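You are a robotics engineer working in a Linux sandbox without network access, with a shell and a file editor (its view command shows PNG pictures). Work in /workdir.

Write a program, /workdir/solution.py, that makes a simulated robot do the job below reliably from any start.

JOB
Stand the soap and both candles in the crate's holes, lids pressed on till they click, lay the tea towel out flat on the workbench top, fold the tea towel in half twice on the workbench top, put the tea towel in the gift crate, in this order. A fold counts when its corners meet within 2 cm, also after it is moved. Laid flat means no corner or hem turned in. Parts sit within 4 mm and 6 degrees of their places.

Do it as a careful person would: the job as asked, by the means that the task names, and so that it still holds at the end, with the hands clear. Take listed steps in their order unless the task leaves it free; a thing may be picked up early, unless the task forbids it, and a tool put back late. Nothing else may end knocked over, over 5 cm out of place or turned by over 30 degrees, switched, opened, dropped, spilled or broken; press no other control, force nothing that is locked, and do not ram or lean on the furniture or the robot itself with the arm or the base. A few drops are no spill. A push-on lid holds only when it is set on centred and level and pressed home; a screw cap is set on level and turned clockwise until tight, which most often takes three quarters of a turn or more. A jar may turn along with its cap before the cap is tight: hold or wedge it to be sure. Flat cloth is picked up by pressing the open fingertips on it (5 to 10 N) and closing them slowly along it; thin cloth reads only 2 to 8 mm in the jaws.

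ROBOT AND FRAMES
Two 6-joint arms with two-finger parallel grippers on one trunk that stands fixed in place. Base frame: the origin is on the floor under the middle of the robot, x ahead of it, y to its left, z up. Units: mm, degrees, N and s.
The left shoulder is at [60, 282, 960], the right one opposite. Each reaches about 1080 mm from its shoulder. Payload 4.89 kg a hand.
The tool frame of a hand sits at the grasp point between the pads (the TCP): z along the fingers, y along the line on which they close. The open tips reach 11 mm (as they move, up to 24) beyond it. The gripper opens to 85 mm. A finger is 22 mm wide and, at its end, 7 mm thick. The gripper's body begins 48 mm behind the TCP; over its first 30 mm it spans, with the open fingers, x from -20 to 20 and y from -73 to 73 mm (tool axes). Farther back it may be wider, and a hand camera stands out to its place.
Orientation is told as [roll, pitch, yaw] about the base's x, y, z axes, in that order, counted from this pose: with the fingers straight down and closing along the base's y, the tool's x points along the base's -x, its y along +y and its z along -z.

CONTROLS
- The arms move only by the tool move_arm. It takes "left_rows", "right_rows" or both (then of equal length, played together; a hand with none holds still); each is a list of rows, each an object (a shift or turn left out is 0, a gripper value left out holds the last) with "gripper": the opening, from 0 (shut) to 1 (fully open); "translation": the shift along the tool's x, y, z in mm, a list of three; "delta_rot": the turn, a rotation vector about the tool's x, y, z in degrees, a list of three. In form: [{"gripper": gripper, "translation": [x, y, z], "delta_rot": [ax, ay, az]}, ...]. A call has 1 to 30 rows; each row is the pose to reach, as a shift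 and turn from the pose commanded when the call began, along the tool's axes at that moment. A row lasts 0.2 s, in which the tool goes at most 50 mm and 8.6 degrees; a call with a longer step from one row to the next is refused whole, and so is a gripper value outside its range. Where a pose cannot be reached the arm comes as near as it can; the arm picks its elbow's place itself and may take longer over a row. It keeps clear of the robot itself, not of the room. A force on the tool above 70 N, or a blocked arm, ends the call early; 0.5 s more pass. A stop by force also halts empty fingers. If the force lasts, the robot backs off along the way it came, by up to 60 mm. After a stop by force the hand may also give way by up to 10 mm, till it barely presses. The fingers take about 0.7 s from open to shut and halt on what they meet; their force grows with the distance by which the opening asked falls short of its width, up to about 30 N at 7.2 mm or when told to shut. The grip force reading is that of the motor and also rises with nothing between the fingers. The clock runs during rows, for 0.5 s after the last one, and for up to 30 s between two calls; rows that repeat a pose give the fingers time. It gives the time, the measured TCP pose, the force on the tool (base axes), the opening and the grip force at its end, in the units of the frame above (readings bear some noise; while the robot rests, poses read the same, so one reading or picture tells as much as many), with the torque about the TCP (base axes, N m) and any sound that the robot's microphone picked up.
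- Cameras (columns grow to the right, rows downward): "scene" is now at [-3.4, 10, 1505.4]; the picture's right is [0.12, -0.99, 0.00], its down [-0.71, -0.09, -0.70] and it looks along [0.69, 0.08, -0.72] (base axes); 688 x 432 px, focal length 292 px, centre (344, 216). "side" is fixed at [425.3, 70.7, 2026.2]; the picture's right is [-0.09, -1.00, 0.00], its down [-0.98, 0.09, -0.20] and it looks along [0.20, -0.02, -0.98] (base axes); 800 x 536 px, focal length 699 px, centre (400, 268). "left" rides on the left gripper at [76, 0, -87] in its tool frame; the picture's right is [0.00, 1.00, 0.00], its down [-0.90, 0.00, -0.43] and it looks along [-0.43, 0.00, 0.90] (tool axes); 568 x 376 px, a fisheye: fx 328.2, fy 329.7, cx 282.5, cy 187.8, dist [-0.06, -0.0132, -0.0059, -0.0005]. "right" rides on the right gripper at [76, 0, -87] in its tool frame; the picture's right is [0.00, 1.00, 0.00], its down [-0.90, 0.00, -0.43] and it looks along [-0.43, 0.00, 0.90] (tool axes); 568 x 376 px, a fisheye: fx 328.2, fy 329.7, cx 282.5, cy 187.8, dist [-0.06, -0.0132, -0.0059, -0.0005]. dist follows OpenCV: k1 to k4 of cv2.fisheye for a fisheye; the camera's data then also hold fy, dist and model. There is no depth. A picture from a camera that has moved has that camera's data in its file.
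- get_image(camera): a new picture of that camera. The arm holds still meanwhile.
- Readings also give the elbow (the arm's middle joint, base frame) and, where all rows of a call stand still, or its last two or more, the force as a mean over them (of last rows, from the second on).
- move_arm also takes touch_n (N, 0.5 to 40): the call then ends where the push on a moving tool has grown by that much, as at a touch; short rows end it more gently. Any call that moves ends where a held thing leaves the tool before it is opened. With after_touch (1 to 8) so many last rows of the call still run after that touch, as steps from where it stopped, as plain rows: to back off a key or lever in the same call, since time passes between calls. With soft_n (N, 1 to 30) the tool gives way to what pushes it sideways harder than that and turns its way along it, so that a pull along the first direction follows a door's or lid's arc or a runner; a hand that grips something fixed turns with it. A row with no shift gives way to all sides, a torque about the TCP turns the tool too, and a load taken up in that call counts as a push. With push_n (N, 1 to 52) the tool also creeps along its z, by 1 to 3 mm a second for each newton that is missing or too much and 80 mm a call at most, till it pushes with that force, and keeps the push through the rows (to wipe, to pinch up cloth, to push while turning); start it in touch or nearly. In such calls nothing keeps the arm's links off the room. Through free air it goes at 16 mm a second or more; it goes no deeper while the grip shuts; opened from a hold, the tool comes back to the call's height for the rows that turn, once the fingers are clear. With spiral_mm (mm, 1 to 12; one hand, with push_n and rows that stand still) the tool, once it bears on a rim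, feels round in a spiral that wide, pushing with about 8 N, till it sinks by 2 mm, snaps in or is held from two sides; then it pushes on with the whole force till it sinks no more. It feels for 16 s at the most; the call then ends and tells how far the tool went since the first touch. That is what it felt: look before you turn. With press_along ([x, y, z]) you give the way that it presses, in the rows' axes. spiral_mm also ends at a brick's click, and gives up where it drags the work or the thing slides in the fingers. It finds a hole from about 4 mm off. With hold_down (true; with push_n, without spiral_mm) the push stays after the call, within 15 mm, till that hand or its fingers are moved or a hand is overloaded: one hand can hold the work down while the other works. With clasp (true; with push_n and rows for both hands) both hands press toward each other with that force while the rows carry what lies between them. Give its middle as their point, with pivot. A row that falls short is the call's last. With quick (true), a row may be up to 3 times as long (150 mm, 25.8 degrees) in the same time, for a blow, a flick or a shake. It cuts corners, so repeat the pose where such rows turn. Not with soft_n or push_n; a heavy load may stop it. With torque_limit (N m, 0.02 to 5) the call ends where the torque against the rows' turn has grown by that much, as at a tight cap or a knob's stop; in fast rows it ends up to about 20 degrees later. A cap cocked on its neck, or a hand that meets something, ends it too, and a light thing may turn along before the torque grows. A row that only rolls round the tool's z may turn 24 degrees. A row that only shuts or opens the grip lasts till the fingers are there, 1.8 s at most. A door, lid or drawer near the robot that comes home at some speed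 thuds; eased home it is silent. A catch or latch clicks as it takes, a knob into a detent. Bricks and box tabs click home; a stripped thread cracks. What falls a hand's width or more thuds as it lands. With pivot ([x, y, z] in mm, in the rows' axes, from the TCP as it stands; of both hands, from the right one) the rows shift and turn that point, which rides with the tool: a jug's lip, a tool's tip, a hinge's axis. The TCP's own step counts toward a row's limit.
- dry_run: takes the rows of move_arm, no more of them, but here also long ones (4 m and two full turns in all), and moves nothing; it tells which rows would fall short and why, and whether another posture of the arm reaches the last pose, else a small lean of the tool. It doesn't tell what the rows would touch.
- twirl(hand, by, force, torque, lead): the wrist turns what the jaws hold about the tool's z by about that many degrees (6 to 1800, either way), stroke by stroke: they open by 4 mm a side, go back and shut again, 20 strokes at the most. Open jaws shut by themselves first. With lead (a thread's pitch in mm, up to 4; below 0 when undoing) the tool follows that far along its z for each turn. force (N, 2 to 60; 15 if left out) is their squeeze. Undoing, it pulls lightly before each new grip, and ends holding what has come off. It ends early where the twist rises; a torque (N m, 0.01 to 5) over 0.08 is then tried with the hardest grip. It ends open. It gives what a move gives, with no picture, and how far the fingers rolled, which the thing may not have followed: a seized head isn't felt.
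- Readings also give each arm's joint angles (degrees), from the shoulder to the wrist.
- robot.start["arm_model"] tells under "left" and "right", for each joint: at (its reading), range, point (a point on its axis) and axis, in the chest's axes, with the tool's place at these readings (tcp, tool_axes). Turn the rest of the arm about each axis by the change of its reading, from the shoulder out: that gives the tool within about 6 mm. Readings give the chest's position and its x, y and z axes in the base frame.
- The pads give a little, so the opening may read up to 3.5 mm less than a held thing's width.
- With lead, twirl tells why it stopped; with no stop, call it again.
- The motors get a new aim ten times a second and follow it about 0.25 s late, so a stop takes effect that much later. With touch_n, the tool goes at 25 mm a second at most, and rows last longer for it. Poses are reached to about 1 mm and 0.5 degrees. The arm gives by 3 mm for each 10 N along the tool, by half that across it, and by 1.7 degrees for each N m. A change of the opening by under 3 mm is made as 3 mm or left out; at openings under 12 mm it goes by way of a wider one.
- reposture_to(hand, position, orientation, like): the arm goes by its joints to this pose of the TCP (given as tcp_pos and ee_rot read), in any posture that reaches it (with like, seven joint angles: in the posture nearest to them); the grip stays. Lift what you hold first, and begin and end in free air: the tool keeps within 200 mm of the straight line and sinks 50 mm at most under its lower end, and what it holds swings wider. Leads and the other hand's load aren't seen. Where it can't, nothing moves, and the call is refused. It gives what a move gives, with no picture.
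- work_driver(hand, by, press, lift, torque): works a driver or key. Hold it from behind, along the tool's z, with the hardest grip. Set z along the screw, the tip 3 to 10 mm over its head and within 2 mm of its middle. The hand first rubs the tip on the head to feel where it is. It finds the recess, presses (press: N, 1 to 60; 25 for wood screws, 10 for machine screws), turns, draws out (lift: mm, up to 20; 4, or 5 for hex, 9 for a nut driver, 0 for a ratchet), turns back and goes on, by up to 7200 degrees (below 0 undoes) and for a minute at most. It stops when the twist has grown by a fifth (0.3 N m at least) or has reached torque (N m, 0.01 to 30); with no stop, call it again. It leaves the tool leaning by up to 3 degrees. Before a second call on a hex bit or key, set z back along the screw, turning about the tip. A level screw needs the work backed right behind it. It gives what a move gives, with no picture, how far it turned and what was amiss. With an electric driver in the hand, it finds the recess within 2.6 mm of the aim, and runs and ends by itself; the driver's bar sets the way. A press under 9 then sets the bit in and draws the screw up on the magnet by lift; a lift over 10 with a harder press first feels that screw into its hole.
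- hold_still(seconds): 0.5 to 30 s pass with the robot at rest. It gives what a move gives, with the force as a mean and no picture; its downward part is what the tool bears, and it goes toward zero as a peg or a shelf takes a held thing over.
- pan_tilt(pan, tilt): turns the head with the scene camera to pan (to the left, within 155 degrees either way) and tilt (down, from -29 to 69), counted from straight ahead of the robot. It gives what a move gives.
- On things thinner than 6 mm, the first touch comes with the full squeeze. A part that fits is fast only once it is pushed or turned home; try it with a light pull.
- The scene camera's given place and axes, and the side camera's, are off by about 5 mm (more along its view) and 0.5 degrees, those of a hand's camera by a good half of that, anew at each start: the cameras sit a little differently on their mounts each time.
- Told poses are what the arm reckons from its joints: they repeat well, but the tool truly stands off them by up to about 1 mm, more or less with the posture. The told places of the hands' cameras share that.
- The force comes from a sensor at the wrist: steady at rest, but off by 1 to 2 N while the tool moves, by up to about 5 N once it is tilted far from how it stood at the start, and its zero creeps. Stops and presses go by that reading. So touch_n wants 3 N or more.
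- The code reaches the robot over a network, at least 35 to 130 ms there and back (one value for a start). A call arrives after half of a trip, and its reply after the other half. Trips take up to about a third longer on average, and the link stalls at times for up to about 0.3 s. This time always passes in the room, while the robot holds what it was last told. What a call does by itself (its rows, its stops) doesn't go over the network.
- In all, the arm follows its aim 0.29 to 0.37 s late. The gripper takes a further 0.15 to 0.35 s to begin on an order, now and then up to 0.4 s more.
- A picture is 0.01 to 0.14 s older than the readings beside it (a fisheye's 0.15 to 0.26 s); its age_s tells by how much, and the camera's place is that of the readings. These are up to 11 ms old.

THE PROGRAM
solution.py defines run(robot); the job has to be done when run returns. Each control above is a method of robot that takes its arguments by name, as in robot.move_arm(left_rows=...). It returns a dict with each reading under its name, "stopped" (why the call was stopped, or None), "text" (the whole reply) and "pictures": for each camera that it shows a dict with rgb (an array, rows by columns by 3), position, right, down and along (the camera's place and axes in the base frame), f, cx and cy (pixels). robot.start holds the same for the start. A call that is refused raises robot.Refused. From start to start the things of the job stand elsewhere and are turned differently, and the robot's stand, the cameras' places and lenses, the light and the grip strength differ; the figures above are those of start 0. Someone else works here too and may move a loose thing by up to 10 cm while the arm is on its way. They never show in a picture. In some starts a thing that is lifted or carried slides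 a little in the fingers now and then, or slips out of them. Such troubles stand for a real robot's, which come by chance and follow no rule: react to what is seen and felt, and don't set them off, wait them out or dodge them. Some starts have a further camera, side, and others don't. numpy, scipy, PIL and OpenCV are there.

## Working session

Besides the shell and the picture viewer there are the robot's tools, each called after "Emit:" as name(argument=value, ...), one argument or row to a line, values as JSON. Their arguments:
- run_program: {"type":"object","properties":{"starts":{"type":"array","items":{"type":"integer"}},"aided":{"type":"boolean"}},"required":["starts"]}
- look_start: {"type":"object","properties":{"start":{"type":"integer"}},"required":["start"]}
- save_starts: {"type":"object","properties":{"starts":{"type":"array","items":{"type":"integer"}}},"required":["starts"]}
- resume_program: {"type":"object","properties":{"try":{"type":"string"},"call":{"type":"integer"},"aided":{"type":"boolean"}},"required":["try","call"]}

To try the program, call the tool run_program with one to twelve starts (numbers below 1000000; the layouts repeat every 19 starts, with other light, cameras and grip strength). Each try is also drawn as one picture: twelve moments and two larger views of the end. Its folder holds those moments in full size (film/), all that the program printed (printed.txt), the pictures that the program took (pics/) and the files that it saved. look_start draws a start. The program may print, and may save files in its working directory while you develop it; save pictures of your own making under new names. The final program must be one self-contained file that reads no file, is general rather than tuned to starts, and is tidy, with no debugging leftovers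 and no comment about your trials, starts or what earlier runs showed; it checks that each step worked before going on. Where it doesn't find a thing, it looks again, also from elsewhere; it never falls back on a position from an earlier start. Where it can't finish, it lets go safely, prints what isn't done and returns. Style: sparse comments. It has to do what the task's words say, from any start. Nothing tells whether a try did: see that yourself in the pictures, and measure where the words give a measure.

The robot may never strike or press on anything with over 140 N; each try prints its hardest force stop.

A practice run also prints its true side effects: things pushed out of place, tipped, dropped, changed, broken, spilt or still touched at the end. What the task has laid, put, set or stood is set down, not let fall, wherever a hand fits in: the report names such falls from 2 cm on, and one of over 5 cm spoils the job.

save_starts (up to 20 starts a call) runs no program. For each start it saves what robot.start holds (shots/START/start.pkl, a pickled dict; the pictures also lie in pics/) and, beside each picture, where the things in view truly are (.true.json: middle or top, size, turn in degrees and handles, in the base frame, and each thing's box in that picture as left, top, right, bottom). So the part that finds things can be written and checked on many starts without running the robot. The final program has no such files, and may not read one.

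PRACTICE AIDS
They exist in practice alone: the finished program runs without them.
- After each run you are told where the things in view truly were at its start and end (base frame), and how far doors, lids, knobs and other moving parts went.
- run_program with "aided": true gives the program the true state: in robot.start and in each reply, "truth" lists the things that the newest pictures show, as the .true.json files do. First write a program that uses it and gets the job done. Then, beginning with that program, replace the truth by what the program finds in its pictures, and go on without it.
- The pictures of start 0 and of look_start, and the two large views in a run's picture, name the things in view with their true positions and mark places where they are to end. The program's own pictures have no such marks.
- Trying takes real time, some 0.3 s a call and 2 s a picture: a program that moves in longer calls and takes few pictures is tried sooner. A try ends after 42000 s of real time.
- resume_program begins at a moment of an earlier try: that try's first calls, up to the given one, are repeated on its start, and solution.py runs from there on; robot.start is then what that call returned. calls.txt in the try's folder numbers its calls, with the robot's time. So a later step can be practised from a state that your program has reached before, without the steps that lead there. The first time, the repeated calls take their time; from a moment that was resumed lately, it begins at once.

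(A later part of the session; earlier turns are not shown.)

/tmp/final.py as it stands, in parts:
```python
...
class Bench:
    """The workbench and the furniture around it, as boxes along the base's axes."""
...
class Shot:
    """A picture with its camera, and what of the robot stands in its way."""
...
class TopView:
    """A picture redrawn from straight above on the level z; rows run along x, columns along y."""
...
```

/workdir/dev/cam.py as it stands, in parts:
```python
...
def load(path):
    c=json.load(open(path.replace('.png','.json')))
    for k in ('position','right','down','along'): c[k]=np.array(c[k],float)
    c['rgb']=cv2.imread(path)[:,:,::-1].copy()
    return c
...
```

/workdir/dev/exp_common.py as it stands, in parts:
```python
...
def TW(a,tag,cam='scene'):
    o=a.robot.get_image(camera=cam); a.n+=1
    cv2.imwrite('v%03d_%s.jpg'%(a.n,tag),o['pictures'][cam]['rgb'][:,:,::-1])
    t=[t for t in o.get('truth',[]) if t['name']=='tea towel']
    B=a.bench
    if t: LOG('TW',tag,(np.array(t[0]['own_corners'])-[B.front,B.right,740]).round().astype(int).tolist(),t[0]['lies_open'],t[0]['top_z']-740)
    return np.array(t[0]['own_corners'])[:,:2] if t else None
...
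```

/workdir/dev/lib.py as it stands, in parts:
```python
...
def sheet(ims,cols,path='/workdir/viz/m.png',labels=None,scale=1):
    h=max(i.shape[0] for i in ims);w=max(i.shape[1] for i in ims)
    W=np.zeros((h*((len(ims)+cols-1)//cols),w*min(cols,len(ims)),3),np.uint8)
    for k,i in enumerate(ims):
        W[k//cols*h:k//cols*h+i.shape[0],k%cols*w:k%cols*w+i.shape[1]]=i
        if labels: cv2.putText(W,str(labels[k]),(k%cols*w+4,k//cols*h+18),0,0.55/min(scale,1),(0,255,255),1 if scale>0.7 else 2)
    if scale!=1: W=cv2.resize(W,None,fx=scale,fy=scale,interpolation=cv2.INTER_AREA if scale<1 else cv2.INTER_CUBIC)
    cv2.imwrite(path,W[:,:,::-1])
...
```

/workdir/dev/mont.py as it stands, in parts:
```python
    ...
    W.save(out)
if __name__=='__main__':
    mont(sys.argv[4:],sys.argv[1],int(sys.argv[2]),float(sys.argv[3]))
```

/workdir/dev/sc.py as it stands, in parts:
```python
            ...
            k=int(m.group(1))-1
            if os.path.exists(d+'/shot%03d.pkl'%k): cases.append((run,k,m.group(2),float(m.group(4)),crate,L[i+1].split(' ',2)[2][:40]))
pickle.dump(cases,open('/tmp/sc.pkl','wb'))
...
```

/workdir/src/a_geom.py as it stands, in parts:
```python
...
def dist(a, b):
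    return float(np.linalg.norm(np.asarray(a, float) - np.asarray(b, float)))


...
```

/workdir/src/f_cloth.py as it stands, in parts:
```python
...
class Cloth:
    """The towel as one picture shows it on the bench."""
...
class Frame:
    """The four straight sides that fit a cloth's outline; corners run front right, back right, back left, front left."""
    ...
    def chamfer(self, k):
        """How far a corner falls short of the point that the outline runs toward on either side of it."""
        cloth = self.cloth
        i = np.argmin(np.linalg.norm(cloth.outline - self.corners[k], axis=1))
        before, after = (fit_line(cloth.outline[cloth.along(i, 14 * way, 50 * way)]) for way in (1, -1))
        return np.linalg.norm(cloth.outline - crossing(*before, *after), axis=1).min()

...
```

View /workdir/viz/m.png

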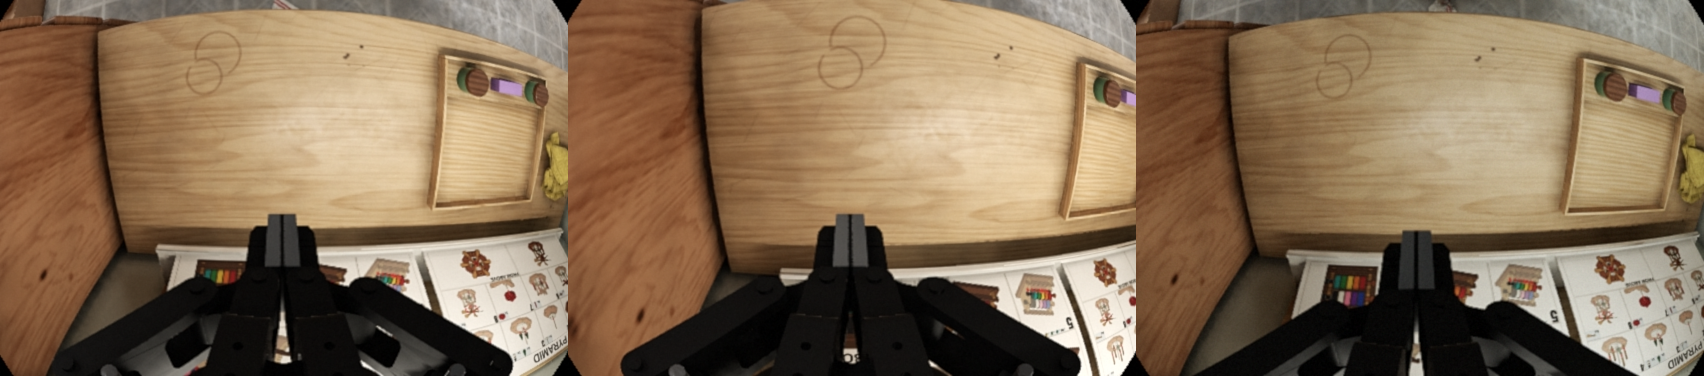

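```bash
cd /workdir; cat > dev/stg.py <<'EOF'
import sys,re,glob,ast,numpy as np,itertools
def cs(l): return np.array(ast.literal_eval(l[l.index('[['):l.index(']]')+2]),float)
R={1:[],2:[],3:[]}
for d in sorted(glob.glob('/workdir/runs/06[4589]_start*')):
    L=open(d+'/log.txt').read().splitlines(); fresh=False; last=None
    for i,l in enumerate(L):
        w=l.split()
        if w[2]=='TW': c=cs(l); tag=w[3]
        if w[2]=='TW' and w[3]=='down': fresh=True
        if w[2]=='TROUBLE': fresh=False
        if w[2]=='frame' and fresh:
            b=re.findall(r'\[[^\]]*\]',l); s=np.array(eval(b[1])); bl=np.array(eval(b[2])); h=eval(b[3],{'inf':99})[1]
            sk=float(l.split('skew ')[1].split()[0]); st=float(l.split('stray ')[1].split()[0])
            D=np.sort([np.linalg.norm(p[:2]-q[:2]) for p,q in itertools.combinations(c,2)])
            k=3 if tag=='packed' else 1 if s[0]>260 else 2
            if tag=='packed': fresh=False
            R[k].append((D[1] if k==1 else D[-1],d[-11:].replace('_start',':'),w[1],s,sk,st,bl,h))
import pickle; pickle.dump(R,open('/tmp/stg.pkl','wb'))
for k in R:
    print('stage',k,len(R[k]))
    for e,d,c,s,sk,st,bl,h in sorted(R[k],key=lambda r:r[0]):
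        print('%3.0f'%e,d,c,*s.round().astype(int),'k%.0f s%.0f b'%(sk,st),*bl.round().astype(int),'h%.0f'%h)
EOF
python3 dev/stg.py | column -c 200
```

```text
bash: column: command not found
```

```bash
cd /workdir; python3 - <<'EOF'
import sys,re,glob,ast,numpy as np
def cs(l): return np.array(ast.literal_eval(l[l.index('[['):l.index(']]')+2]),float)
for d in sorted(glob.glob('/workdir/runs/069_start*')):
    L=open(d+'/log.txt').read().splitlines(); out=[]
    for i,l in enumerate(L):
        w=l.split()
        if w[2]=='STATE': out.append('|')
        if w[2]=='take': tr=l.split('] ')[1].split()[:2]
        if w[2]=='pinched' and w[3]=='right': g=w[4][:2]+('t' if 'True' in tr else 'n')+w[-1]
        if ' TW hang' in l:
            c=cs(l); e=np.sort(np.linalg.norm(c-[175,330,570],axis=1)); 
        if w[2]=='end' and '[' in l: out.append('%s(%.0f,%.0f)L%.0f'%(g,e[0],e[1],570-float(w[-1][:-1])))
        if w[2]=='span' and out[-1]!='S': out.append('S')
    print(d[-2:],*out)
EOF
```

```text
77 | 55t2.1(47,269)L526 S
79 | 42t2.7(32,252)L474 42t5.7(23,186)L548 S | 42t2.4(117,169)L512 S 42t2.4(35,259)L564 S
80 | 42t2.4(27,248)L530 S 42t3.3(18,151)L480 42t2.4(35,258)L534 S
81 | 55t5.3(43,74)L454 42t2.4(27,274)L560 S
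82 | 42t2.7(28,256)L544 S | 42t2.0(13,321)L564 S | 42t7.0(31,47)L464 42t7.0(97,129)L514 S 42t9.8(73,82)L510 S 42t7.0(102,164)L500 S 42t8.6(89,190)L298 42t2.3(20,272)L558 S 42t1.6(23,282)L564 S
83 | 42t2.4(34,253)L498 S 42t6.4(68,201)L546 S | 42t1.9(111,172)L490 42t1.9(61,220)L480 42t2.4(32,247)L508 S 42t3.5(23,234)L524 S | 42t4.0(31,38)L346 55n4.0(194,228)L380 42t2.4(38,251)L564 S 42t5.1(31,268)L520 S
84 | 42t2.0(35,235)L498 S | 55n6.4(175,189)L378 42t2.4(28,50)L342 55n8.8(181,196)L308 42t7.6(35,285)L480 42t2.4(31,241)L506 S | 42t4.0(37,41)L342 55n2.4(206,216)L382 42t4.0(42,247)L520 S | | | | | | | | | | | | | | | | | |
85 | 42t5.2(35,243)L464 55n6.6(34,193)L520 S | 42t2.4(32,281)L564 S | 42t2.1(31,291)L482 42t2.1(36,271)L564 S | 42t2.4(11,286)L532 S | S
87 | 55t6.5(102,120)L506 S 42t2.4(26,266)L532 S | 55n5.4(48,111)L276 55n10.5(113,135)L272 55n6.8(21,37)L212 55n4.1(28,40)L344 42t8.5(117,145)L220 55n3.7(170,177)L300 42t1.7(34,232)L542 S
89 | 42t2.4(31,260)L516 S | 42t14.8(100,110)L262 42t7.9(21,36)L488 42t6.5(67,218)L542 S 42t2.4(170,282)L336 55n3.1(42,297)L466 55n6.0(29,258)L522 S 42t6.8(9,234)L502 S 55n5.5(42,148)L452 42t2.9(87,93)L506 S 42t4.0(93,119)L480 42t2.4(112,168)L494 S
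90 | 55t3.6(22,267)L524 S | 42t4.8(50,55)L316 55n4.8(127,213)L386 42t5.7(30,59)L300 55n6.0(109,201)L360 42t7.2(22,287)L546 S 42t2.4(27,267)L536 S 42t7.2(12,91)L502 S 42t2.7(32,266)L550 S
94 | 55t3.2(16,278)L498 S 55t1.6(34,289)L564 S | 42t2.3(37,276)L542 S | 42t2.0(113,174)L484 42t2.9(16,303)L564 S
```

```bash
cd /workdir; python3 dev/stg.py
```

```text
stage 1 54
  2 065:58 c222 328 240 331 239 k2 s3 b 3 4 1 2 h5
  2 065:69 c485 330 240 328 239 k4 s4 b 4 4 2 1 h4
  2 065:74 c223 330 239 330 240 k5 s2 b 3 3 0 1 h4
  3 065:67 c696 330 239 329 240 k3 s3 b 3 3 1 1 h4
  3 065:75 c218 330 239 330 240 k4 s3 b 4 5 2 1 h4
  3 069:77 c217 330 239 329 238 k1 s4 b 4 3 2 1 h5
  4 064:40 c215 333 238 330 240 k5 s4 b 4 3 1 2 h5
  4 064:51 c226 332 238 330 241 k1 s3 b 4 3 0 1 h7
  4 069:79 c696 331 241 330 240 k2 s4 b 4 5 2 1 h3
  4 069:81 c253 332 238 330 241 k2 s4 b 6 3 1 1 h6
  4 069:90 c196 333 240 330 240 k1 s5 b 4 4 2 2 h5
  5 064:50 c227 331 240 329 240 k1 s4 b 4 5 3 1 h3
  5 065:62 c370 331 238 329 240 k2 s3 b 4 2 2 0 h6
  6 065:59 c223 333 238 330 240 k2 s4 b 5 3 0 1 h6
  6 069:89 c359 333 241 330 239 k3 s4 b 4 6 2 1 h4
  6 064:46 c227 332 240 330 241 k2 s3 b 5 3 1 2 h5
  6 065:71 c448 331 239 330 240 k0 s5 b 7 3 7 2 h6
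  7 064:41 c211 336 238 331 242 k2 s5 b 7 5 2 2 h7
  8 069:94 c502 336 238 330 243 k2 s5 b 8 2 1 1 h3
  8 064:49 c546 335 243 330 240 k1 s5 b 4 8 2 1 h4
  8 065:73 c246 336 239 329 240 k4 s6 b 8 2 3 1 h2
  9 069:87 c355 334 238 330 241 k1 s6 b 7 6 7 1 h8
  9 069:83 c684 335 237 329 241 k4 s7 b 9 5 1 0 h7
  9 065:63 c232 335 238 329 239 k1 s6 b 8 2 0 2 h3
  9 069:79 c285 333 240 330 241 k5 s5 b 3 7 2 0 h3
  9 069:94 c697 335 238 332 242 k1 s4 b 6 2 0 2 h3
  9 069:85 c796 337 239 331 240 k1 s5 b 7 4 3 1 h6
 10 065:62 c250 336 235 332 241 k2 s8 b 7 3 11 2 h8
 10 064:50 c431 334 241 330 240 k6 s5 b 3 7 2 2 h5
 10 065:72 c216 337 236 329 240 k2 s7 b 8 5 8 1 h7
 10 069:83 c363 335 239 330 241 k4 s5 b 8 1 1 0 h3
 10 069:87 c964 332 241 328 238 k1 s9 b 4 4 2 13 h4
 11 064:47 c390 331 241 323 235 k8 s11 b 5 4 1 16 h3
 11 069:84 c531 339 240 329 241 k1 s8 b 11 3 1 4 h4
 11 064:47 c621 329 239 330 241 k2 s4 b 4 5 3 2 h5
 12 064:47 c225 337 238 332 241 k0 s6 b 8 6 8 2 h8
 12 064:40 c452 336 238 329 240 k2 s4 b 5 3 1 2 h5
 12 065:67 c400 340 238 331 241 k7 s8 b 11 4 3 1 h7
 13 064:45 c321 332 239 325 239 k0 s5 b 7 4 0 0 h5
 13 069:85 c568 336 237 329 241 k2 s6 b 8 2 1 4 h3
 14 065:76 c396 336 240 330 241 k3 s6 b 3 6 3 2 h4
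 14 064:45 c606 338 240 330 236 k5 s7 b 5 8 3 10 h5
 18 069:85 c402 333 242 332 240 k1 s6 b 8 4 0 7 h3
 20 064:54 c326 339 242 335 233 k5 s7 b 8 9 1 11 h11
 21 065:69 c344 332 239 333 237 k2 s5 b 7 3 0 5 h18
 24 065:72 c695 332 238 332 240 k3 s3 b 4 2 0 3 h2
 24 069:80 c332 333 237 330 240 k3 s4 b 7 3 1 2 h6
 27 064:54 c532 331 240 333 239 k2 s5 b 6 3 1 6 h19
 28 064:42 c616 338 240 323 246 k2 s11 b 11 5 3 5 h7
 30 065:71 c278 332 244 330 233 k12 s10 b 9 6 15 8 h9
 32 069:94 c335 331 244 331 234 k2 s12 b 2 5 1 4 h3
 33 069:84 c263 340 237 341 240 k0 s10 b 9 13 3 10 h14
 36 069:82 c423 326 240 331 238 k7 s6 b 2 4 2 6 h4
 40 069:82 c256 334 233 331 253 k8 s9 b 10 2 1 3 h15
stage 2 64
  7 065:59 c266 164 241 165 243 k1 s3 b 1 2 4 3 h8
  7 069:77 c249 164 242 164 242 k11 s4 b 2 4 5 1 h4
  8 069:77 c261 168 238 165 242 k5 s5 b 4 2 2 4 h7
  8 065:59 c254 167 240 163 242 k2 s4 b 5 3 0 2 h8
  9 064:46 c258 171 241 166 242 k4 s3 b 5 1 1 3 h10
  9 069:90 c228 164 244 162 243 k9 s5 b 3 5 5 2 h5
 10 064:51 c269 164 241 168 238 k2 s3 b 0 1 4 4 h6
 10 065:58 c265 168 238 163 242 k2 s3 b 3 3 1 4 h6
 10 065:74 c296 163 241 165 241 k2 s2 b 0 3 1 3 h5
 10 064:51 c257 172 239 163 243 k2 s3 b 5 4 1 2 h8
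 10 069:90 c240 167 238 167 240 k4 s6 b 4 2 3 5 h7
 10 065:58 c253 167 243 167 241 k4 s3 b 2 5 4 3 h7
 10 064:40 c246 165 241 164 243 k4 s4 b 3 0 2 2 h6
 11 065:74 c284 167 239 163 244 k4 s5 b 3 4 2 3 h8
 11 069:87 c387 170 242 168 243 k7 s7 b 5 4 0 3 h10
 11 069:87 c399 168 240 170 243 k0 s5 b 2 3 2 3 h12
 11 064:46 c270 166 241 167 241 k2 s3 b 1 3 4 1 h9
 11 064:40 c495 162 241 171 239 k3 s3 b 0 0 3 4 h8
 11 069:81 c285 173 241 164 241 k2 s3 b 4 5 1 2 h10
 11 069:81 c297 163 239 170 241 k3 s3 b 0 1 3 4 h8
 11 064:40 c258 164 241 166 241 k3 s2 b 2 2 2 1 h6
 12 064:40 c483 170 237 165 243 k4 s3 b 5 3 1 2 h8
 12 064:47 c652 167 237 164 243 k2 s4 b 2 2 2 3 h6
 12 065:71 c479 174 239 163 240 k0 s4 b 4 6 0 2 h9
 12 065:71 c491 164 238 170 239 k5 s3 b 1 1 4 5 h8
 12 064:47 c256 171 242 166 242 k8 s8 b 5 2 3 3 h10
 12 065:73 c289 162 238 172 243 k1 s4 b 1 1 2 5 h8
 13 065:62 c401 176 240 163 241 k1 s3 b 4 1 1 2 h10
 13 065:73 c277 174 241 162 241 k1 s4 b 5 6 1 2 h8
 13 065:62 c413 164 240 171 240 k3 s3 b 1 0 4 0 h8
 14 065:72 c247 177 241 165 239 k6 s7 b 4 4 1 2 h10
 14 064:50 c258 168 240 162 241 k0 s4 b 3 5 0 2 h6
 14 064:50 c270 164 239 166 242 k1 s4 b 2 3 2 5 h6
 14 065:75 c261 166 240 168 241 k2 s2 b 1 3 1 3 h8
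 14 065:75 c249 172 239 164 242 k1 s5 b 4 4 2 2 h10
 14 069:89 c391 168 238 160 246 k3 s10 b 5 7 1 12 h7
 14 065:63 c275 164 238 174 238 k2 s4 b 0 2 4 4 h9
 16 069:87 c996 165 235 168 244 k1 s10 b 4 6 12 3 h15
 16 069:94 c741 167 242 174 240 k1 s3 b 3 2 4 1 h8
 16 065:63 c263 170 237 162 244 k4 s3 b 4 4 2 2 h7
 16 069:83 c395 178 238 164 241 k2 s5 b 7 2 1 2 h9
 17 069:83 c728 165 244 180 230 k7 s5 b 6 4 6 1 h11
 17 065:67 c739 164 242 163 240 k2 s2 b 1 3 2 2 h6
 17 069:94 c534 178 239 163 243 k4 s4 b 5 3 1 1 h8
 17 069:94 c729 177 238 166 243 k2 s4 b 5 1 0 3 h8
 18 064:50 c462 165 241 165 240 k0 s6 b 4 5 1 3 h11
 18 064:50 c474 164 239 167 242 k1 s4 b 1 2 3 5 h9
 18 065:67 c727 166 239 164 243 k0 s4 b 3 2 0 3 h7
 18 069:83 c716 177 240 163 242 k10 s6 b 8 3 5 2 h10
 20 064:41 c242 175 246 160 240 k9 s4 b 4 6 4 1 h14
 20 065:69 c516 169 241 163 243 k3 s7 b 2 11 1 2 h9
 22 069:79 c317 169 240 166 244 k0 s5 b 5 5 0 4 h9
 22 069:79 c740 165 241 171 240 k4 s3 b 1 2 2 3 h10
 23 065:76 c427 170 244 164 244 k5 s9 b 6 7 1 3 h18
 24 069:79 c728 171 239 162 243 k2 s6 b 4 2 1 2 h11
 26 069:80 c376 163 240 169 240 k0 s3 b 1 0 4 4 h9
 27 065:72 c738 164 239 170 238 k0 s5 b 1 1 6 3 h6
 27 065:72 c726 174 236 166 240 k3 s5 b 7 2 0 4 h7
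 28 069:80 c364 172 240 162 242 k4 s4 b 6 5 2 2 h10
 33 064:45 c637 172 248 162 238 k1 s8 b 3 12 5 1 h20
 38 064:49 c577 177 249 161 241 k5 s11 b 4 15 2 1 h15
209 069:82 c455 167 252 167 259 k13 s9 b 11 4 0 6 h13
217 064:45 c364 161 241 169 240 k3 s7 b 0 2 6 4 h23
217 064:45 c352 168 241 161 242 k2 s7 b 10 4 2 2 h6
stage 3 24
  3 064:40 c295 152 241 147 242 k5 s4 b 4 3 2 2 h8
  4 064:50 c307 149 244 130 242 k13 s4 b 6 4 4 4 h4
  5 065:74 c333 162 242 164 234 k5 s3 b 0 4 2 2 h11
  5 069:77 c301 169 241 163 238 k10 s4 b 4 2 1 2 h12
  6 065:59 c303 163 239 167 234 k3 s3 b 2 2 3 1 h9
  7 069:81 c336 162 241 168 234 k3 s3 b 0 2 3 3 h11
  7 065:71 c528 161 241 165 237 k2 s3 b 1 2 4 4 h7
  8 064:51 c306 163 241 168 235 k0 s3 b 0 1 2 2 h11
  8 064:46 c307 162 241 163 237 k1 s3 b 1 3 1 2 h7
  8 065:58 c310 161 238 164 237 k1 s4 b 1 3 1 4 h10
  9 065:62 c450 162 241 170 235 k4 s4 b 1 2 3 0 h11
  9 065:75 c298 162 239 168 236 k0 s4 b 1 3 4 5 h6
 10 064:40 c532 154 246 140 232 k2 s4 b 1 4 4 1 h7
 10 069:90 c280 168 242 170 240 k6 s5 b 5 2 1 4 h15
 13 069:87 c446 168 242 170 235 k0 s3 b 3 2 2 4 h16
 14 069:94 c780 163 241 171 235 k0 s6 b 2 2 8 3 h7
 14 065:73 c326 162 240 168 235 k0 s4 b 1 1 3 3 h11
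 15 069:79 c779 163 242 173 234 k0 s3 b 2 2 2 2 h8
 15 064:50 c511 144 245 160 236 k7 s4 b 1 2 5 5 h7
 17 065:63 c312 164 244 174 234 k3 s4 b 1 2 3 4 h10
 17 068:72 c302 152 237 178 238 k10 s6 b 1 0 8 3 h9
 18 069:80 c423 157 239 171 237 k8 s5 b 1 2 7 4 h10
 29 065:72 c775 154 242 173 231 k7 s7 b 3 2 9 5 h8
172 065:67 c776 166 242 150 235 k7 s5 b 2 5 7 1 h4
```

```bash
cd /workdir; cat dev/lib.py | head -50; cat > dev/qv.py <<'EOF'
from lib import *
import pickle,sys
def frame_of(tag,c,packed=False):
    r,s=tag.split(':'); d='/workdir/runs/%s_start%s'%(r,s)
    o=pickle.load(open(d+'/shot%03d.pkl'%(int(c[1:])-1),'rb'))
    sh=Shot.__new__(Shot); sh.__dict__.update(o['sh']); B=Bench(*o['bench'],740.0)
    return Frame(Cloth(sh,B))
if __name__=='__main__':
    ims=[]
    for a in sys.argv[1:]:
        tag,c=a.rsplit(':',1); f=frame_of(tag,c); v=f.cloth.view
        lo=(f.corners.min(0)-15)
        t=TopView(v.shot,lo,lo+[205,275],v.z+5,0.55).rgb
        m=np.median(v.rgb[f.cloth.mask],0); t=np.clip((t/m-0.55)/0.55*255,0,255).astype(np.uint8)[::-1,::-1,::-1].copy()
        cv2.putText(t,a,(5,15),0,0.5,(0,255,0),1); ims.append(t[:370,:498])
    while len(ims)%3: ims.append(ims[0]*0)
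    cv2.imwrite('/workdir/viz/m.png',np.vstack([np.hstack(ims[i:i+3]) for i in range(0,len(ims),3)]))
EOF
PYTHONPATH=dev:$PYTHONPATH python3 dev/qv.py 069:80:c364 069:79:c728 069:79:c317 065:72:c726 069:94:c729 069:81:c285 069:89:c391 069:83:c716 069:77:c249
```

```text
import glob,json,pickle,sys,os
sys.path.insert(0,'/workdir/dev')
exec(''.join(open(f).read() for f in sorted(glob.glob('/workdir/src/[a-z]_*.py'))))
from room import things
LOG=lambda *a:None
def rot_of(r): return Rotation.from_euler('xyz',r,degrees=True).as_matrix()@FINGERS_DOWN
def start_shot(s,cam):
    st=pickle.load(open(f'/workdir/shots/{s}/start.pkl','rb'))
    poses={h:(np.array(st[h+'_tcp_pos']),rot_of(st[h+'_ee_rot'])) for h in HANDS}
    return Shot(st['pictures'][cam],poses,{h:st[h+'_finger_gap'] for h in HANDS},cam if cam in HANDS else None)
def true_bench(s):
    b=[t for t in things(s%19) if t['name']=='workbench top'][0]['top']
    return Bench(b[0]-229.5,b[1]-590,740.0)
def file_shot(path,gap=85):
    c=json.load(open(path.replace('.png','.json'))); c['rgb']=cv2.imread(path)[:,:,::-1].copy()
    cam=path.split('_')[-1][:-4]
    if cam not in HANDS: return Shot(c)
    A=np.column_stack([c[k] for k in('right','down','along')]); M=np.array([[0,1,0],[-.9025,0,-.4307],[-.4307,0,.9025]]).T
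    R=A@M.T; p=np.array(c['position'])-R@[76,0,-87]
    return Shot(c,{cam:(p,R)},{cam:gap},cam)
def draw_cloth(cl,marks=(),ymax=760):
    v=cl.view; im=v.rgb.clip(0,255).astype(np.uint8).copy(); im[~cl.seen]//=2
    f=lambda p:tuple(int(round(t)) for t in ((np.array(p[:2])-v.low)/v.step)[::-1])
    if cl.found:
        for p,r in zip(cl.outline[::2],cl.real[::2]): cv2.circle(im,f(p),0,(0,160,0) if r else (255,0,255))
        for c in cl.corners:
            cv2.circle(im,f(c.tip),5,(0,0,255) if c.true else (255,255,0),1)
            if c.true:
                cv2.line(im,f(c.tip),f(c.tip+c.hem*c.run),(255,0,0)); cv2.line(im,f(c.tip),f(c.tip+c.edge*c.run),(0,0,255))
    for m in marks: cv2.drawMarker(im,f(m),(0,255,255),0,8)
    return np.ascontiguousarray(im[:,:ymax][::-1,::-1])
def sheet(ims,cols,path='/workdir/viz/m.png',labels=None,scale=1):
    h=max(i.shape[0] for i in ims);w=max(i.shape[1] for i in ims)
    W=np.zeros((h*((len(ims)+cols-1)//cols),w*min(cols,len(ims)),3),np.uint8)
    for k,i in enumerate(ims):
        W[k//cols*h:k//cols*h+i.shape[0],k%cols*w:k%cols*w+i.shape[1]]=i
        if labels: cv2.putText(W,str(labels[k]),(k%cols*w+4,k//cols*h+18),0,0.55/min(scale,1),(0,255,255),1 if scale>0.7 else 2)
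    if scale!=1: W=cv2.resize(W,None,fx=scale,fy=scale,interpolation=cv2.INTER_AREA if scale<1 else cv2.INTER_CUBIC)
    cv2.imwrite(path,W[:,:,::-1])
def saved(run,k):
    d=pickle.load(open(f'/workdir/runs/{run}/shot{k:03d}.pkl','rb')); sh=Shot.__new__(Shot); sh.__dict__.update(d['sh']); sh._clear=sh._layers=None
    return sh,(Bench(*d['bench'],740.0) if d['bench'] else None)
def true_crate(s):
    c=[t for t in things(s%19) if t['name']=='gift crate' and 'centre' in t][0]; return Crate(c['centre'][:2],c['yaw'])
```

View /workdir/viz/m.png

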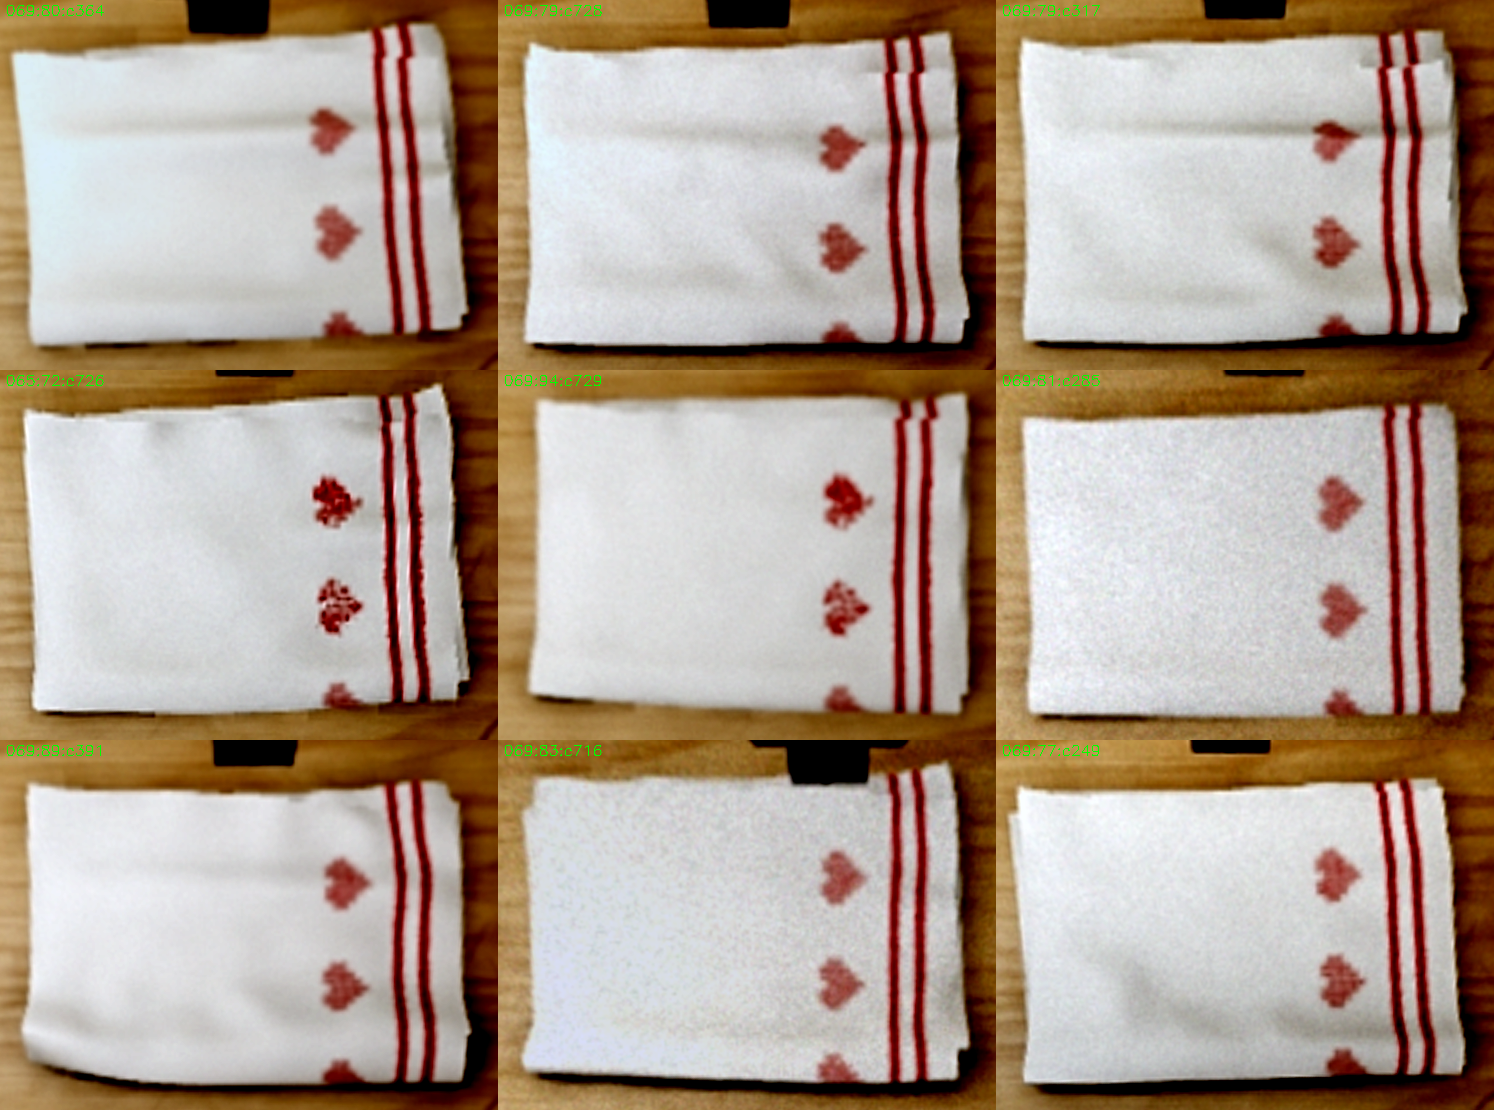

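```bash
cd /workdir; python3 - <<'EOF'
import sys,re,glob,ast,numpy as np,itertools
def cs(l): return np.array(ast.literal_eval(l[l.index('[['):l.index(']]')+2]),float)
R=[]
for d in sorted(glob.glob('/workdir/runs/06[459]_start*')):
    L=open(d+'/log.txt').read().splitlines(); st=0
    for i,l in enumerate(L):
        w=l.split()
        if w[2]=='TW': c=cs(l); tag=w[3]
        if w[2]=='TW' and tag=='stood' and c[:,0].max()>250:
            o=np.argsort(c[:,0]); fr=o[:2]; bk=o[2:]; bk=bk[np.argsort(c[bk,2])]; st=1
            top=[k for k in range(4) if k in fr and k==3-bk[0]]; fr=[3-bk[0],3-bk[1]]
        if w[2]=='TW' and tag=='pinch' and st: pz=c[fr,2]
        if w[2]=='TROUBLE': st=0
        if w[2]=='frame' and st:
            st=0; b=re.findall(r'\[[^\]]*\]',l); s=np.array(eval(b[1])); y0=eval(b[0])[1]
            cr=float(L[i+1].split()[3]) if 'creased' in L[i+1] else -1
            ref=c[bk,0].mean()
            R.append(('R' if c[:,1].mean()<y0+120 else 'L',d[-11:],w[1],'back(bottom,2nd)',(c[bk,0]-ref).astype(int),'front(top,3rd)',(c[fr,0]-ref).astype(int),'pz',pz.astype(int),'cr%.0f'%cr,s.round().astype(int)[[0,2]]))
for r in sorted(R,key=lambda r:r[0]): print(*[x for x in r if not(isinstance(x,str) and '(' in x)])
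EOF
```

```text
R 064_start40 c246 [-1  1] [-8  0] pz [32 36] cr12 [165 164]
R 064_start40 c483 [-3  3] [-3  6] pz [41 39] cr11 [170 165]
R 064_start41 c242 [-2  2] [-10   6] pz [34 40] cr-1 [175 160]
R 064_start45 c352 [-2  2] [-160    6] pz [-1 39] cr35 [168 161]
R 064_start45 c637 [ 5 -5] [-19  13] pz [27 43] cr-1 [172 162]
R 064_start46 c258 [-1  1] [-3  5] pz [35 40] cr12 [171 166]
R 064_start47 c256 [-4  4] [0 8] pz [37 40] cr5 [171 166]
R 064_start47 c652 [-3  3] [-1  7] pz [37 42] cr18 [167 164]
R 064_start49 c577 [-9  9] [25  9] pz [45 35] cr-1 [177 161]
R 064_start50 c258 [ 1 -1] [-11   2] pz [35 41] cr8 [168 162]
R 064_start50 c462 [ 2 -2] [-14   3] pz [31 39] cr14 [165 165]
R 064_start51 c257 [-1  1] [-3  7] pz [34 39] cr11 [172 163]
R 065_start58 c253 [0 0] [-6  4] pz [37 43] cr7 [167 167]
R 065_start59 c254 [-1  1] [-6  1] pz [35 38] cr5 [167 163]
R 065_start62 c401 [-2  2] [-4  8] pz [36 41] cr14 [176 163]
R 065_start63 c263 [-4  4] [-4 12] pz [39 42] cr8 [170 162]
R 065_start67 c727 [0 0] [-17   0] pz [32 39] cr15 [166 164]
R 065_start69 c516 [ 1 -1] [ 0 15] pz [37 43] cr-1 [169 163]
R 065_start71 c479 [-1  1] [-4  6] pz [35 40] cr6 [174 163]
R 065_start72 c247 [-4  4] [-5  7] pz [36 42] cr-1 [177 165]
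R 065_start72 c726 [-10  10] [ 1 15] pz [35 41] cr6 [174 166]
R 065_start73 c277 [-3  3] [-1  9] pz [33 38] cr7 [174 162]
R 065_start74 c284 [0 0] [-6  3] pz [39 40] cr30 [167 163]
R 065_start75 c249 [0 0] [-10   4] pz [36 41] cr15 [172 164]
R 065_start76 c427 [ 4 -4] [-13  10] pz [28 43] cr-1 [170 164]
R 069_start77 c249 [0 0] [-3  3] pz [39 42] cr12 [164 164]
R 069_start79 c317 [-2  2] [  8 -14] pz [43 36] cr38 [169 166]
R 069_start79 c728 [-1  1] [ 11 -13] pz [44 37] cr22 [171 162]
R 069_start80 c364 [-11  11] [-5 15] pz [39 43] cr22 [172 162]
R 069_start81 c285 [-2  2] [-5  6] pz [36 40] cr13 [173 164]
R 069_start82 c455 [-11  11] [-131    6] pz [12 43] cr-1 [167 167]
R 069_start83 c395 [-3  3] [-7  7] pz [36 42] cr-1 [178 164]
R 069_start83 c716 [-3  3] [-5 13] pz [36 42] cr12 [177 163]
R 069_start87 c387 [-4  4] [-2  6] pz [37 41] cr2 [170 168]
R 069_start87 c996 [ 1 -1] [ 2 12] pz [32 41] cr-1 [165 168]
R 069_start89 c391 [ 1 -1] [-5  9] pz [35 42] cr-1 [168 160]
R 069_start90 c228 [ 1 -1] [-3  5] pz [37 41] cr17 [164 162]
R 069_start94 c534 [-3  3] [-8  9] pz [36 40] cr-1 [178 163]
R 069_start94 c729 [-2  2] [-8  8] pz [34 41] cr6 [177 166]
```

```bash
cd /workdir; python3 - <<'EOF'
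import sys,re,glob,ast,numpy as np,itertools
def cs(l): return np.array(ast.literal_eval(l[l.index('[['):l.index(']]')+2]),int)
R=[];H=[]
for d in sorted(glob.glob('/workdir/runs/06[459]_start*')):
    L=open(d+'/log.txt').read().splitlines(); st=0; T={}; ln=None
    for i,l in enumerate(L):
        w=l.split()
        if w[2]=='TW': T[w[3]]=cs(l)
        if w[2]=='line': line=l.split(' ',3)[3].replace(' ','')
        if w[2]=='slack': sl=w[3]
        if w[2]=='TW' and w[3]=='down' and not line.startswith('90'):
            c=T['down']; f=T['survey']; b=np.argsort(-f[:,1])[:2]; t=np.argsort(f[:,1])[:2]
            b=b[np.argsort(f[b,0])]; t=t[np.argsort(f[t,0])]
            e=c[b,:2]-c[t,:2]
            R.append((np.linalg.norm(e,axis=1).max(),d[-11:].replace('_start',':'),line[:16].split('(')[0],'e',*e.ravel(),'x',c[b[0],0],c[b[1],0],'hz',*T['hung'][[*b,*t],2],'fz',*f[[*b,*t],2],'sl',sl))
        if w[2]=='end' and '[' in l: ln=570-float(w[-1][:-1]); H.append([ln,None])
        if w[2]=='span' and H and H[-1][1] is None: H[-1][1]=0
        if w[2]=='TW' and w[3]=='before' and ln: H[-1][1]=1 if np.sort(T['before'][:,2])[1]<62 else 0.3 if np.sort(T['before'][:,2])[1]<125 else 0; ln=None
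        if w[2]=='TROUBLE': ln=None
for r in sorted(R,key=lambda r:r[0])[::-1]:
    if r[0]>9 or r[1]>'069': print('%.0f'%r[0],*r[1:])
H=np.array([h for h in H if h[1] is not None])
for a,b in((490,505),(505,517),(517,527),(527,545),(545,600)):
    m=(H[:,0]>a)&(H[:,0]<=b); print(a,b,m.sum(),H[m,1].mean().round(2))
EOF
```

```text
40 069:82 0 e 23 -33 25 1 x 23 349 hz 1 20 38 26 fz 1 2 2 1 sl 6.2
35 069:84 180 e -17 7 -34 6 x 4 314 hz 25 18 25 39 fz 3 10 2 1 sl 7.0
34 069:82 0 e -15 31 -18 0 x -17 308 hz 38 16 18 17 fz 1 2 2 1 sl 14.8
31 069:94 180 e -14 28 -16 2 x -4 321 hz 33 29 21 29 fz 1 8 3 1 sl 5.2
28 065:71 -1 e -15 24 -15 -6 x -8 317 hz 40 20 25 32 fz 1 5 1 1 sl 4.8
27 064:42 -180 e -8 26 -12 6 x -4 320 hz 28 22 33 25 fz 3 6 1 1 sl 8.4
24 069:80 -180 e -6 5 -20 14 x 10 320 hz 21 31 25 29 fz 5 11 3 1 sl 3.5
24 065:72 -180 e -3 6 -19 15 x 13 323 hz 31 31 23 27 fz 1 18 1 7 sl 5.8
24 064:54 -178 e 16 -18 18 0 x 10 334 hz 22 21 48 25 fz 1 1 1 5 sl 4.4
21 065:69 1 e 14 -16 17 0 x 11 338 hz 23 25 45 27 fz 9 3 1 1 sl 4.4
21 064:54 180 e 18 -8 18 10 x 18 344 hz 17 23 32 27 fz 1 2 4 1 sl 5.6
18 069:85 -180 e -12 13 -10 0 x -4 324 hz 28 19 28 26 fz 1 1 8 1 sl 5.6
15 069:85 180 e -14 6 -8 -4 x 12 340 hz 21 28 25 35 fz 1 10 10 7 sl 9.6
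14 065:76 -179 e 9 1 10 10 x 23 348 hz 25 26 26 23 fz 2 3 1 6 sl 6.3
14 064:45 -180 e 10 -4 14 2 x 26 352 hz 19 24 25 31 fz 1 11 1 21 sl 8.6
13 064:40 180 e -13 1 -6 -1 x 6 335 hz 18 19 26 28 fz 5 1 2 1 sl 6.3
13 064:49 -1 e 4 2 8 10 x 12 340 hz 15 18 22 19 fz 2 2 3 1 sl 8.7
12 065:67 -1 e -10 7 -9 -2 x 2 329 hz 16 5 20 26 fz 3 7 4 1 sl 10.4
12 064:45 -180 e -4 11 -6 0 x 2 326 hz 18 19 24 26 fz 2 1 3 1 sl 12.7
12 064:47 179 e -10 6 -10 -6 x 12 336 hz 18 19 23 34 fz 2 7 1 1 sl 7.9
11 064:47 -180 e 2 2 8 -8 x 14 338 hz 24 23 26 35 fz 1 8 2 22 sl 3.2
11 065:72 180 e -6 6 -9 -6 x 10 335 hz 20 16 21 32 fz 3 1 3 1 sl 7.0
11 069:84 179 e -10 4 -8 -1 x 9 334 hz 21 25 30 30 fz 1 1 9 1 sl 5.8
10 064:47 -179 e -2 10 0 -2 x 4 330 hz 22 21 28 28 fz 1 3 12 1 sl 5.6
10 069:87 1 e 0 10 2 1 x 9 335 hz 20 27 26 30 fz 1 4 10 7 sl 6.0
10 069:83 179 e -8 6 -4 -2 x 10 336 hz 18 24 25 32 fz 5 2 1 1 sl 5.6
10 064:50 1 e 4 2 8 6 x 18 346 hz 20 23 28 21 fz 1 10 2 4 sl 8.0
10 065:62 180 e -9 4 -7 -4 x 10 337 hz 20 19 27 30 fz 3 1 6 1 sl 8.0
9 069:83 179 e -5 8 -6 0 x 10 336 hz 20 24 22 31 fz 1 1 1 3 sl 6.1
9 069:94 -180 e -7 6 -3 -3 x 7 335 hz 23 24 25 32 fz 2 1 3 4 sl 4.0
9 069:85 180 e -8 4 -8 -4 x 6 332 hz 25 27 27 33 fz 5 12 4 7 sl 6.4
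9 069:79 -180 e 4 2 8 4 x 22 350 hz 21 26 20 25 fz 2 1 1 1 sl 8.8
8 069:94 -179 e -7 4 -4 0 x 8 337 hz 23 24 27 30 fz 1 1 5 2 sl 6.0
8 069:87 -1 e -7 2 -7 -4 x 9 334 hz 19 18 23 32 fz 3 3 3 1 sl 6.6
6 069:89 0 e 4 0 4 4 x 14 340 hz 17 25 22 25 fz 1 1 2 1 sl 5.6
4 069:90 0 e 4 0 4 2 x 13 338 hz 19 24 24 26 fz 2 1 3 1 sl 4.0
4 069:81 -180 e -4 2 -4 0 x 11 337 hz 26 20 30 31 fz 2 1 4 1 sl 3.3
4 069:79 -179 e 2 4 2 4 x 18 342 hz 23 26 23 24 fz 4 8 1 1 sl 10.9
2 069:77 0 e 1 0 1 2 x 9 335 hz 17 22 25 29 fz 2 1 3 1 sl 5.9
490 505 17 0.51
505 517 18 0.31
517 527 12 0.57
527 545 22 0.63
545 600 31 0.84
```

```bash
cd /workdir; cat > /tmp/a.py <<'EOF'
from qv import *
import re,ast
def cs(l): return np.array(ast.literal_eval(l[l.index('[['):l.index(']]')+2]),int)
R=[];ims=[]
def info(tag,c,t):
    f=frame_of(tag,c); o=f.cloth.view.low+[30,20]
    idx=[np.argmin(np.linalg.norm(t[:,:2]+o-k,axis=1)) for k in f.corners]
    return f,[(int(t[idx[k],2]),round(dist(t[idx[k],:2]+o,f.corners[k])),round(f.blunt[k],1),round(f.chamfer(k),1)) for k in range(4)]
for d in sorted(glob.glob('/workdir/runs/06[459]_start*')):
    L=open(d+'/log.txt').read().splitlines(); tag=d[-11:].replace('_start',':'); br=None
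    for i,l in enumerate(L):
        w=l.split()
        if w[2]=='TW' and w[3]=='survey':
            if br and tag>'065':
                a=info(tag,*br)[1]; b=info(tag,w[1],cs(l))[1]
                print('brush',tag,w[1],*['%d: z%d d%d b%.0f c%.0f -> z%d d%d b%.0f c%.0f |'%(k,*a[k],*b[k]) for k in range(4) if a[k][2]>7.5 or a[k][3]>6.4])
            br=None; last=(w[1],cs(l))
        if w[2]=='TW' and w[3]=='brushed': br=last
        if w[2]=='line': line=w[3]
        if w[2]=='TW' and w[3]=='down' and line!='90':
            f,q=info(tag,*last); c=cs(l); t=last[1]; b=np.argmax(t[:,0]+t[:,1]); u=np.argmax(t[:,0]-t[:,1]); b2=np.argmin(t[:,0]-t[:,1])
            R.append((q[2][1],q[2],tag,last[0],int(c[b,0]-c[b2,0]),int(c[b,1]-c[u,1]),f))
R.sort(key=lambda r:-r[0])
for r in R:
    if r[1][0]>6 or r[1][3]>3.3: print('z%d d%d b%.1f c%.1f'%r[1],*r[2:-1])
print(len(R))
for r in R[:12]:
    f=r[-1]; v=f.cloth.view; lo=f.corners[2]-55
    ims.append(TopView(v.shot,lo,lo+70,v.z,0.3).rgb.clip(0,255).astype(np.uint8)[::-1,::-1])
sheet(ims,6,labels=[r[2]+' z%d %d'%(r[1][0],r[4]) for r in R[:12]])
EOF
PYTHONPATH=dev:$PYTHONPATH python3 /tmp/a.py
```

```text
brush 065:69 c244 0: z1 d12 b12 c3 -> z1 d9 b10 c2 |
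brush 065:72 c673 2: z16 d21 b10 c14 -> z18 d15 b5 c7 |
brush 069:82 c902 1: z1 d27 b16 c13 -> z1 d27 b15 c14 |
brush 069:82 c940 0: z14 d22 b12 c11 -> z13 d12 b6 c4 |
brush 069:83 c953 2: z1 d23 b14 c18 -> z1 d23 b15 c17 |
brush 069:84 c214 2: z12 d13 b5 c7 -> z10 d7 b1 c2 |
brush 069:85 c283 1: z1 d8 b5 c8 -> z1 d9 b5 c7 |
brush 069:87 c854 1: z1 d5 b7 c10 -> z1 d5 b7 c9 | 2: z1 d80 b37 c7 -> z1 d85 b40 c43 |
brush 069:89 c285 0: z2 d13 b19 c1 -> z2 d11 b16 c1 |
brush 069:90 c534 1: z1 d33 b18 c8 -> z1 d31 b18 c12 |
brush 069:90 c574 0: z18 d23 b14 c14 -> z21 d17 b12 c10 |
z18 d15 b4.9 c7.4 065:72 c673 310 15
z12 d12 b4.3 c5.3 069:85 c747 326 -4
z11 d10 b5.0 c4.8 069:80 c310 310 14
z8 d8 b2.7 c1.7 064:47 c595 324 -8
z10 d7 b1.4 c2.1 069:84 c214 310 6
z1 d6 b4.4 c4.1 065:67 c674 326 1
z10 d6 b0.2 c1.7 069:85 c546 328 -4
z4 d5 b1.8 c4.2 069:87 c933 326 1
z8 d5 b2.8 c1.3 069:94 c286 325 2
z7 d4 b0.8 c0.8 065:67 c352 327 -2
z7 d3 b0.7 c0.9 064:47 c199 324 -6
z11 d2 b0.7 c1.4 064:45 c580 326 2
z10 d2 b1.4 c0.5 064:50 c405 328 6
z8 d2 b1.1 c1.5 069:79 c674 324 4
z6 d1 b0.3 c4.1 064:50 c201 326 4
z2 d1 b1.7 c3.7 064:54 c273 326 10
z1 d1 b2.6 c3.8 064:54 c479 324 0
z1 d1 b1.8 c3.8 065:75 c196 327 -2
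z1 d1 b4.1 c5.3 069:83 c323 326 0
54
```

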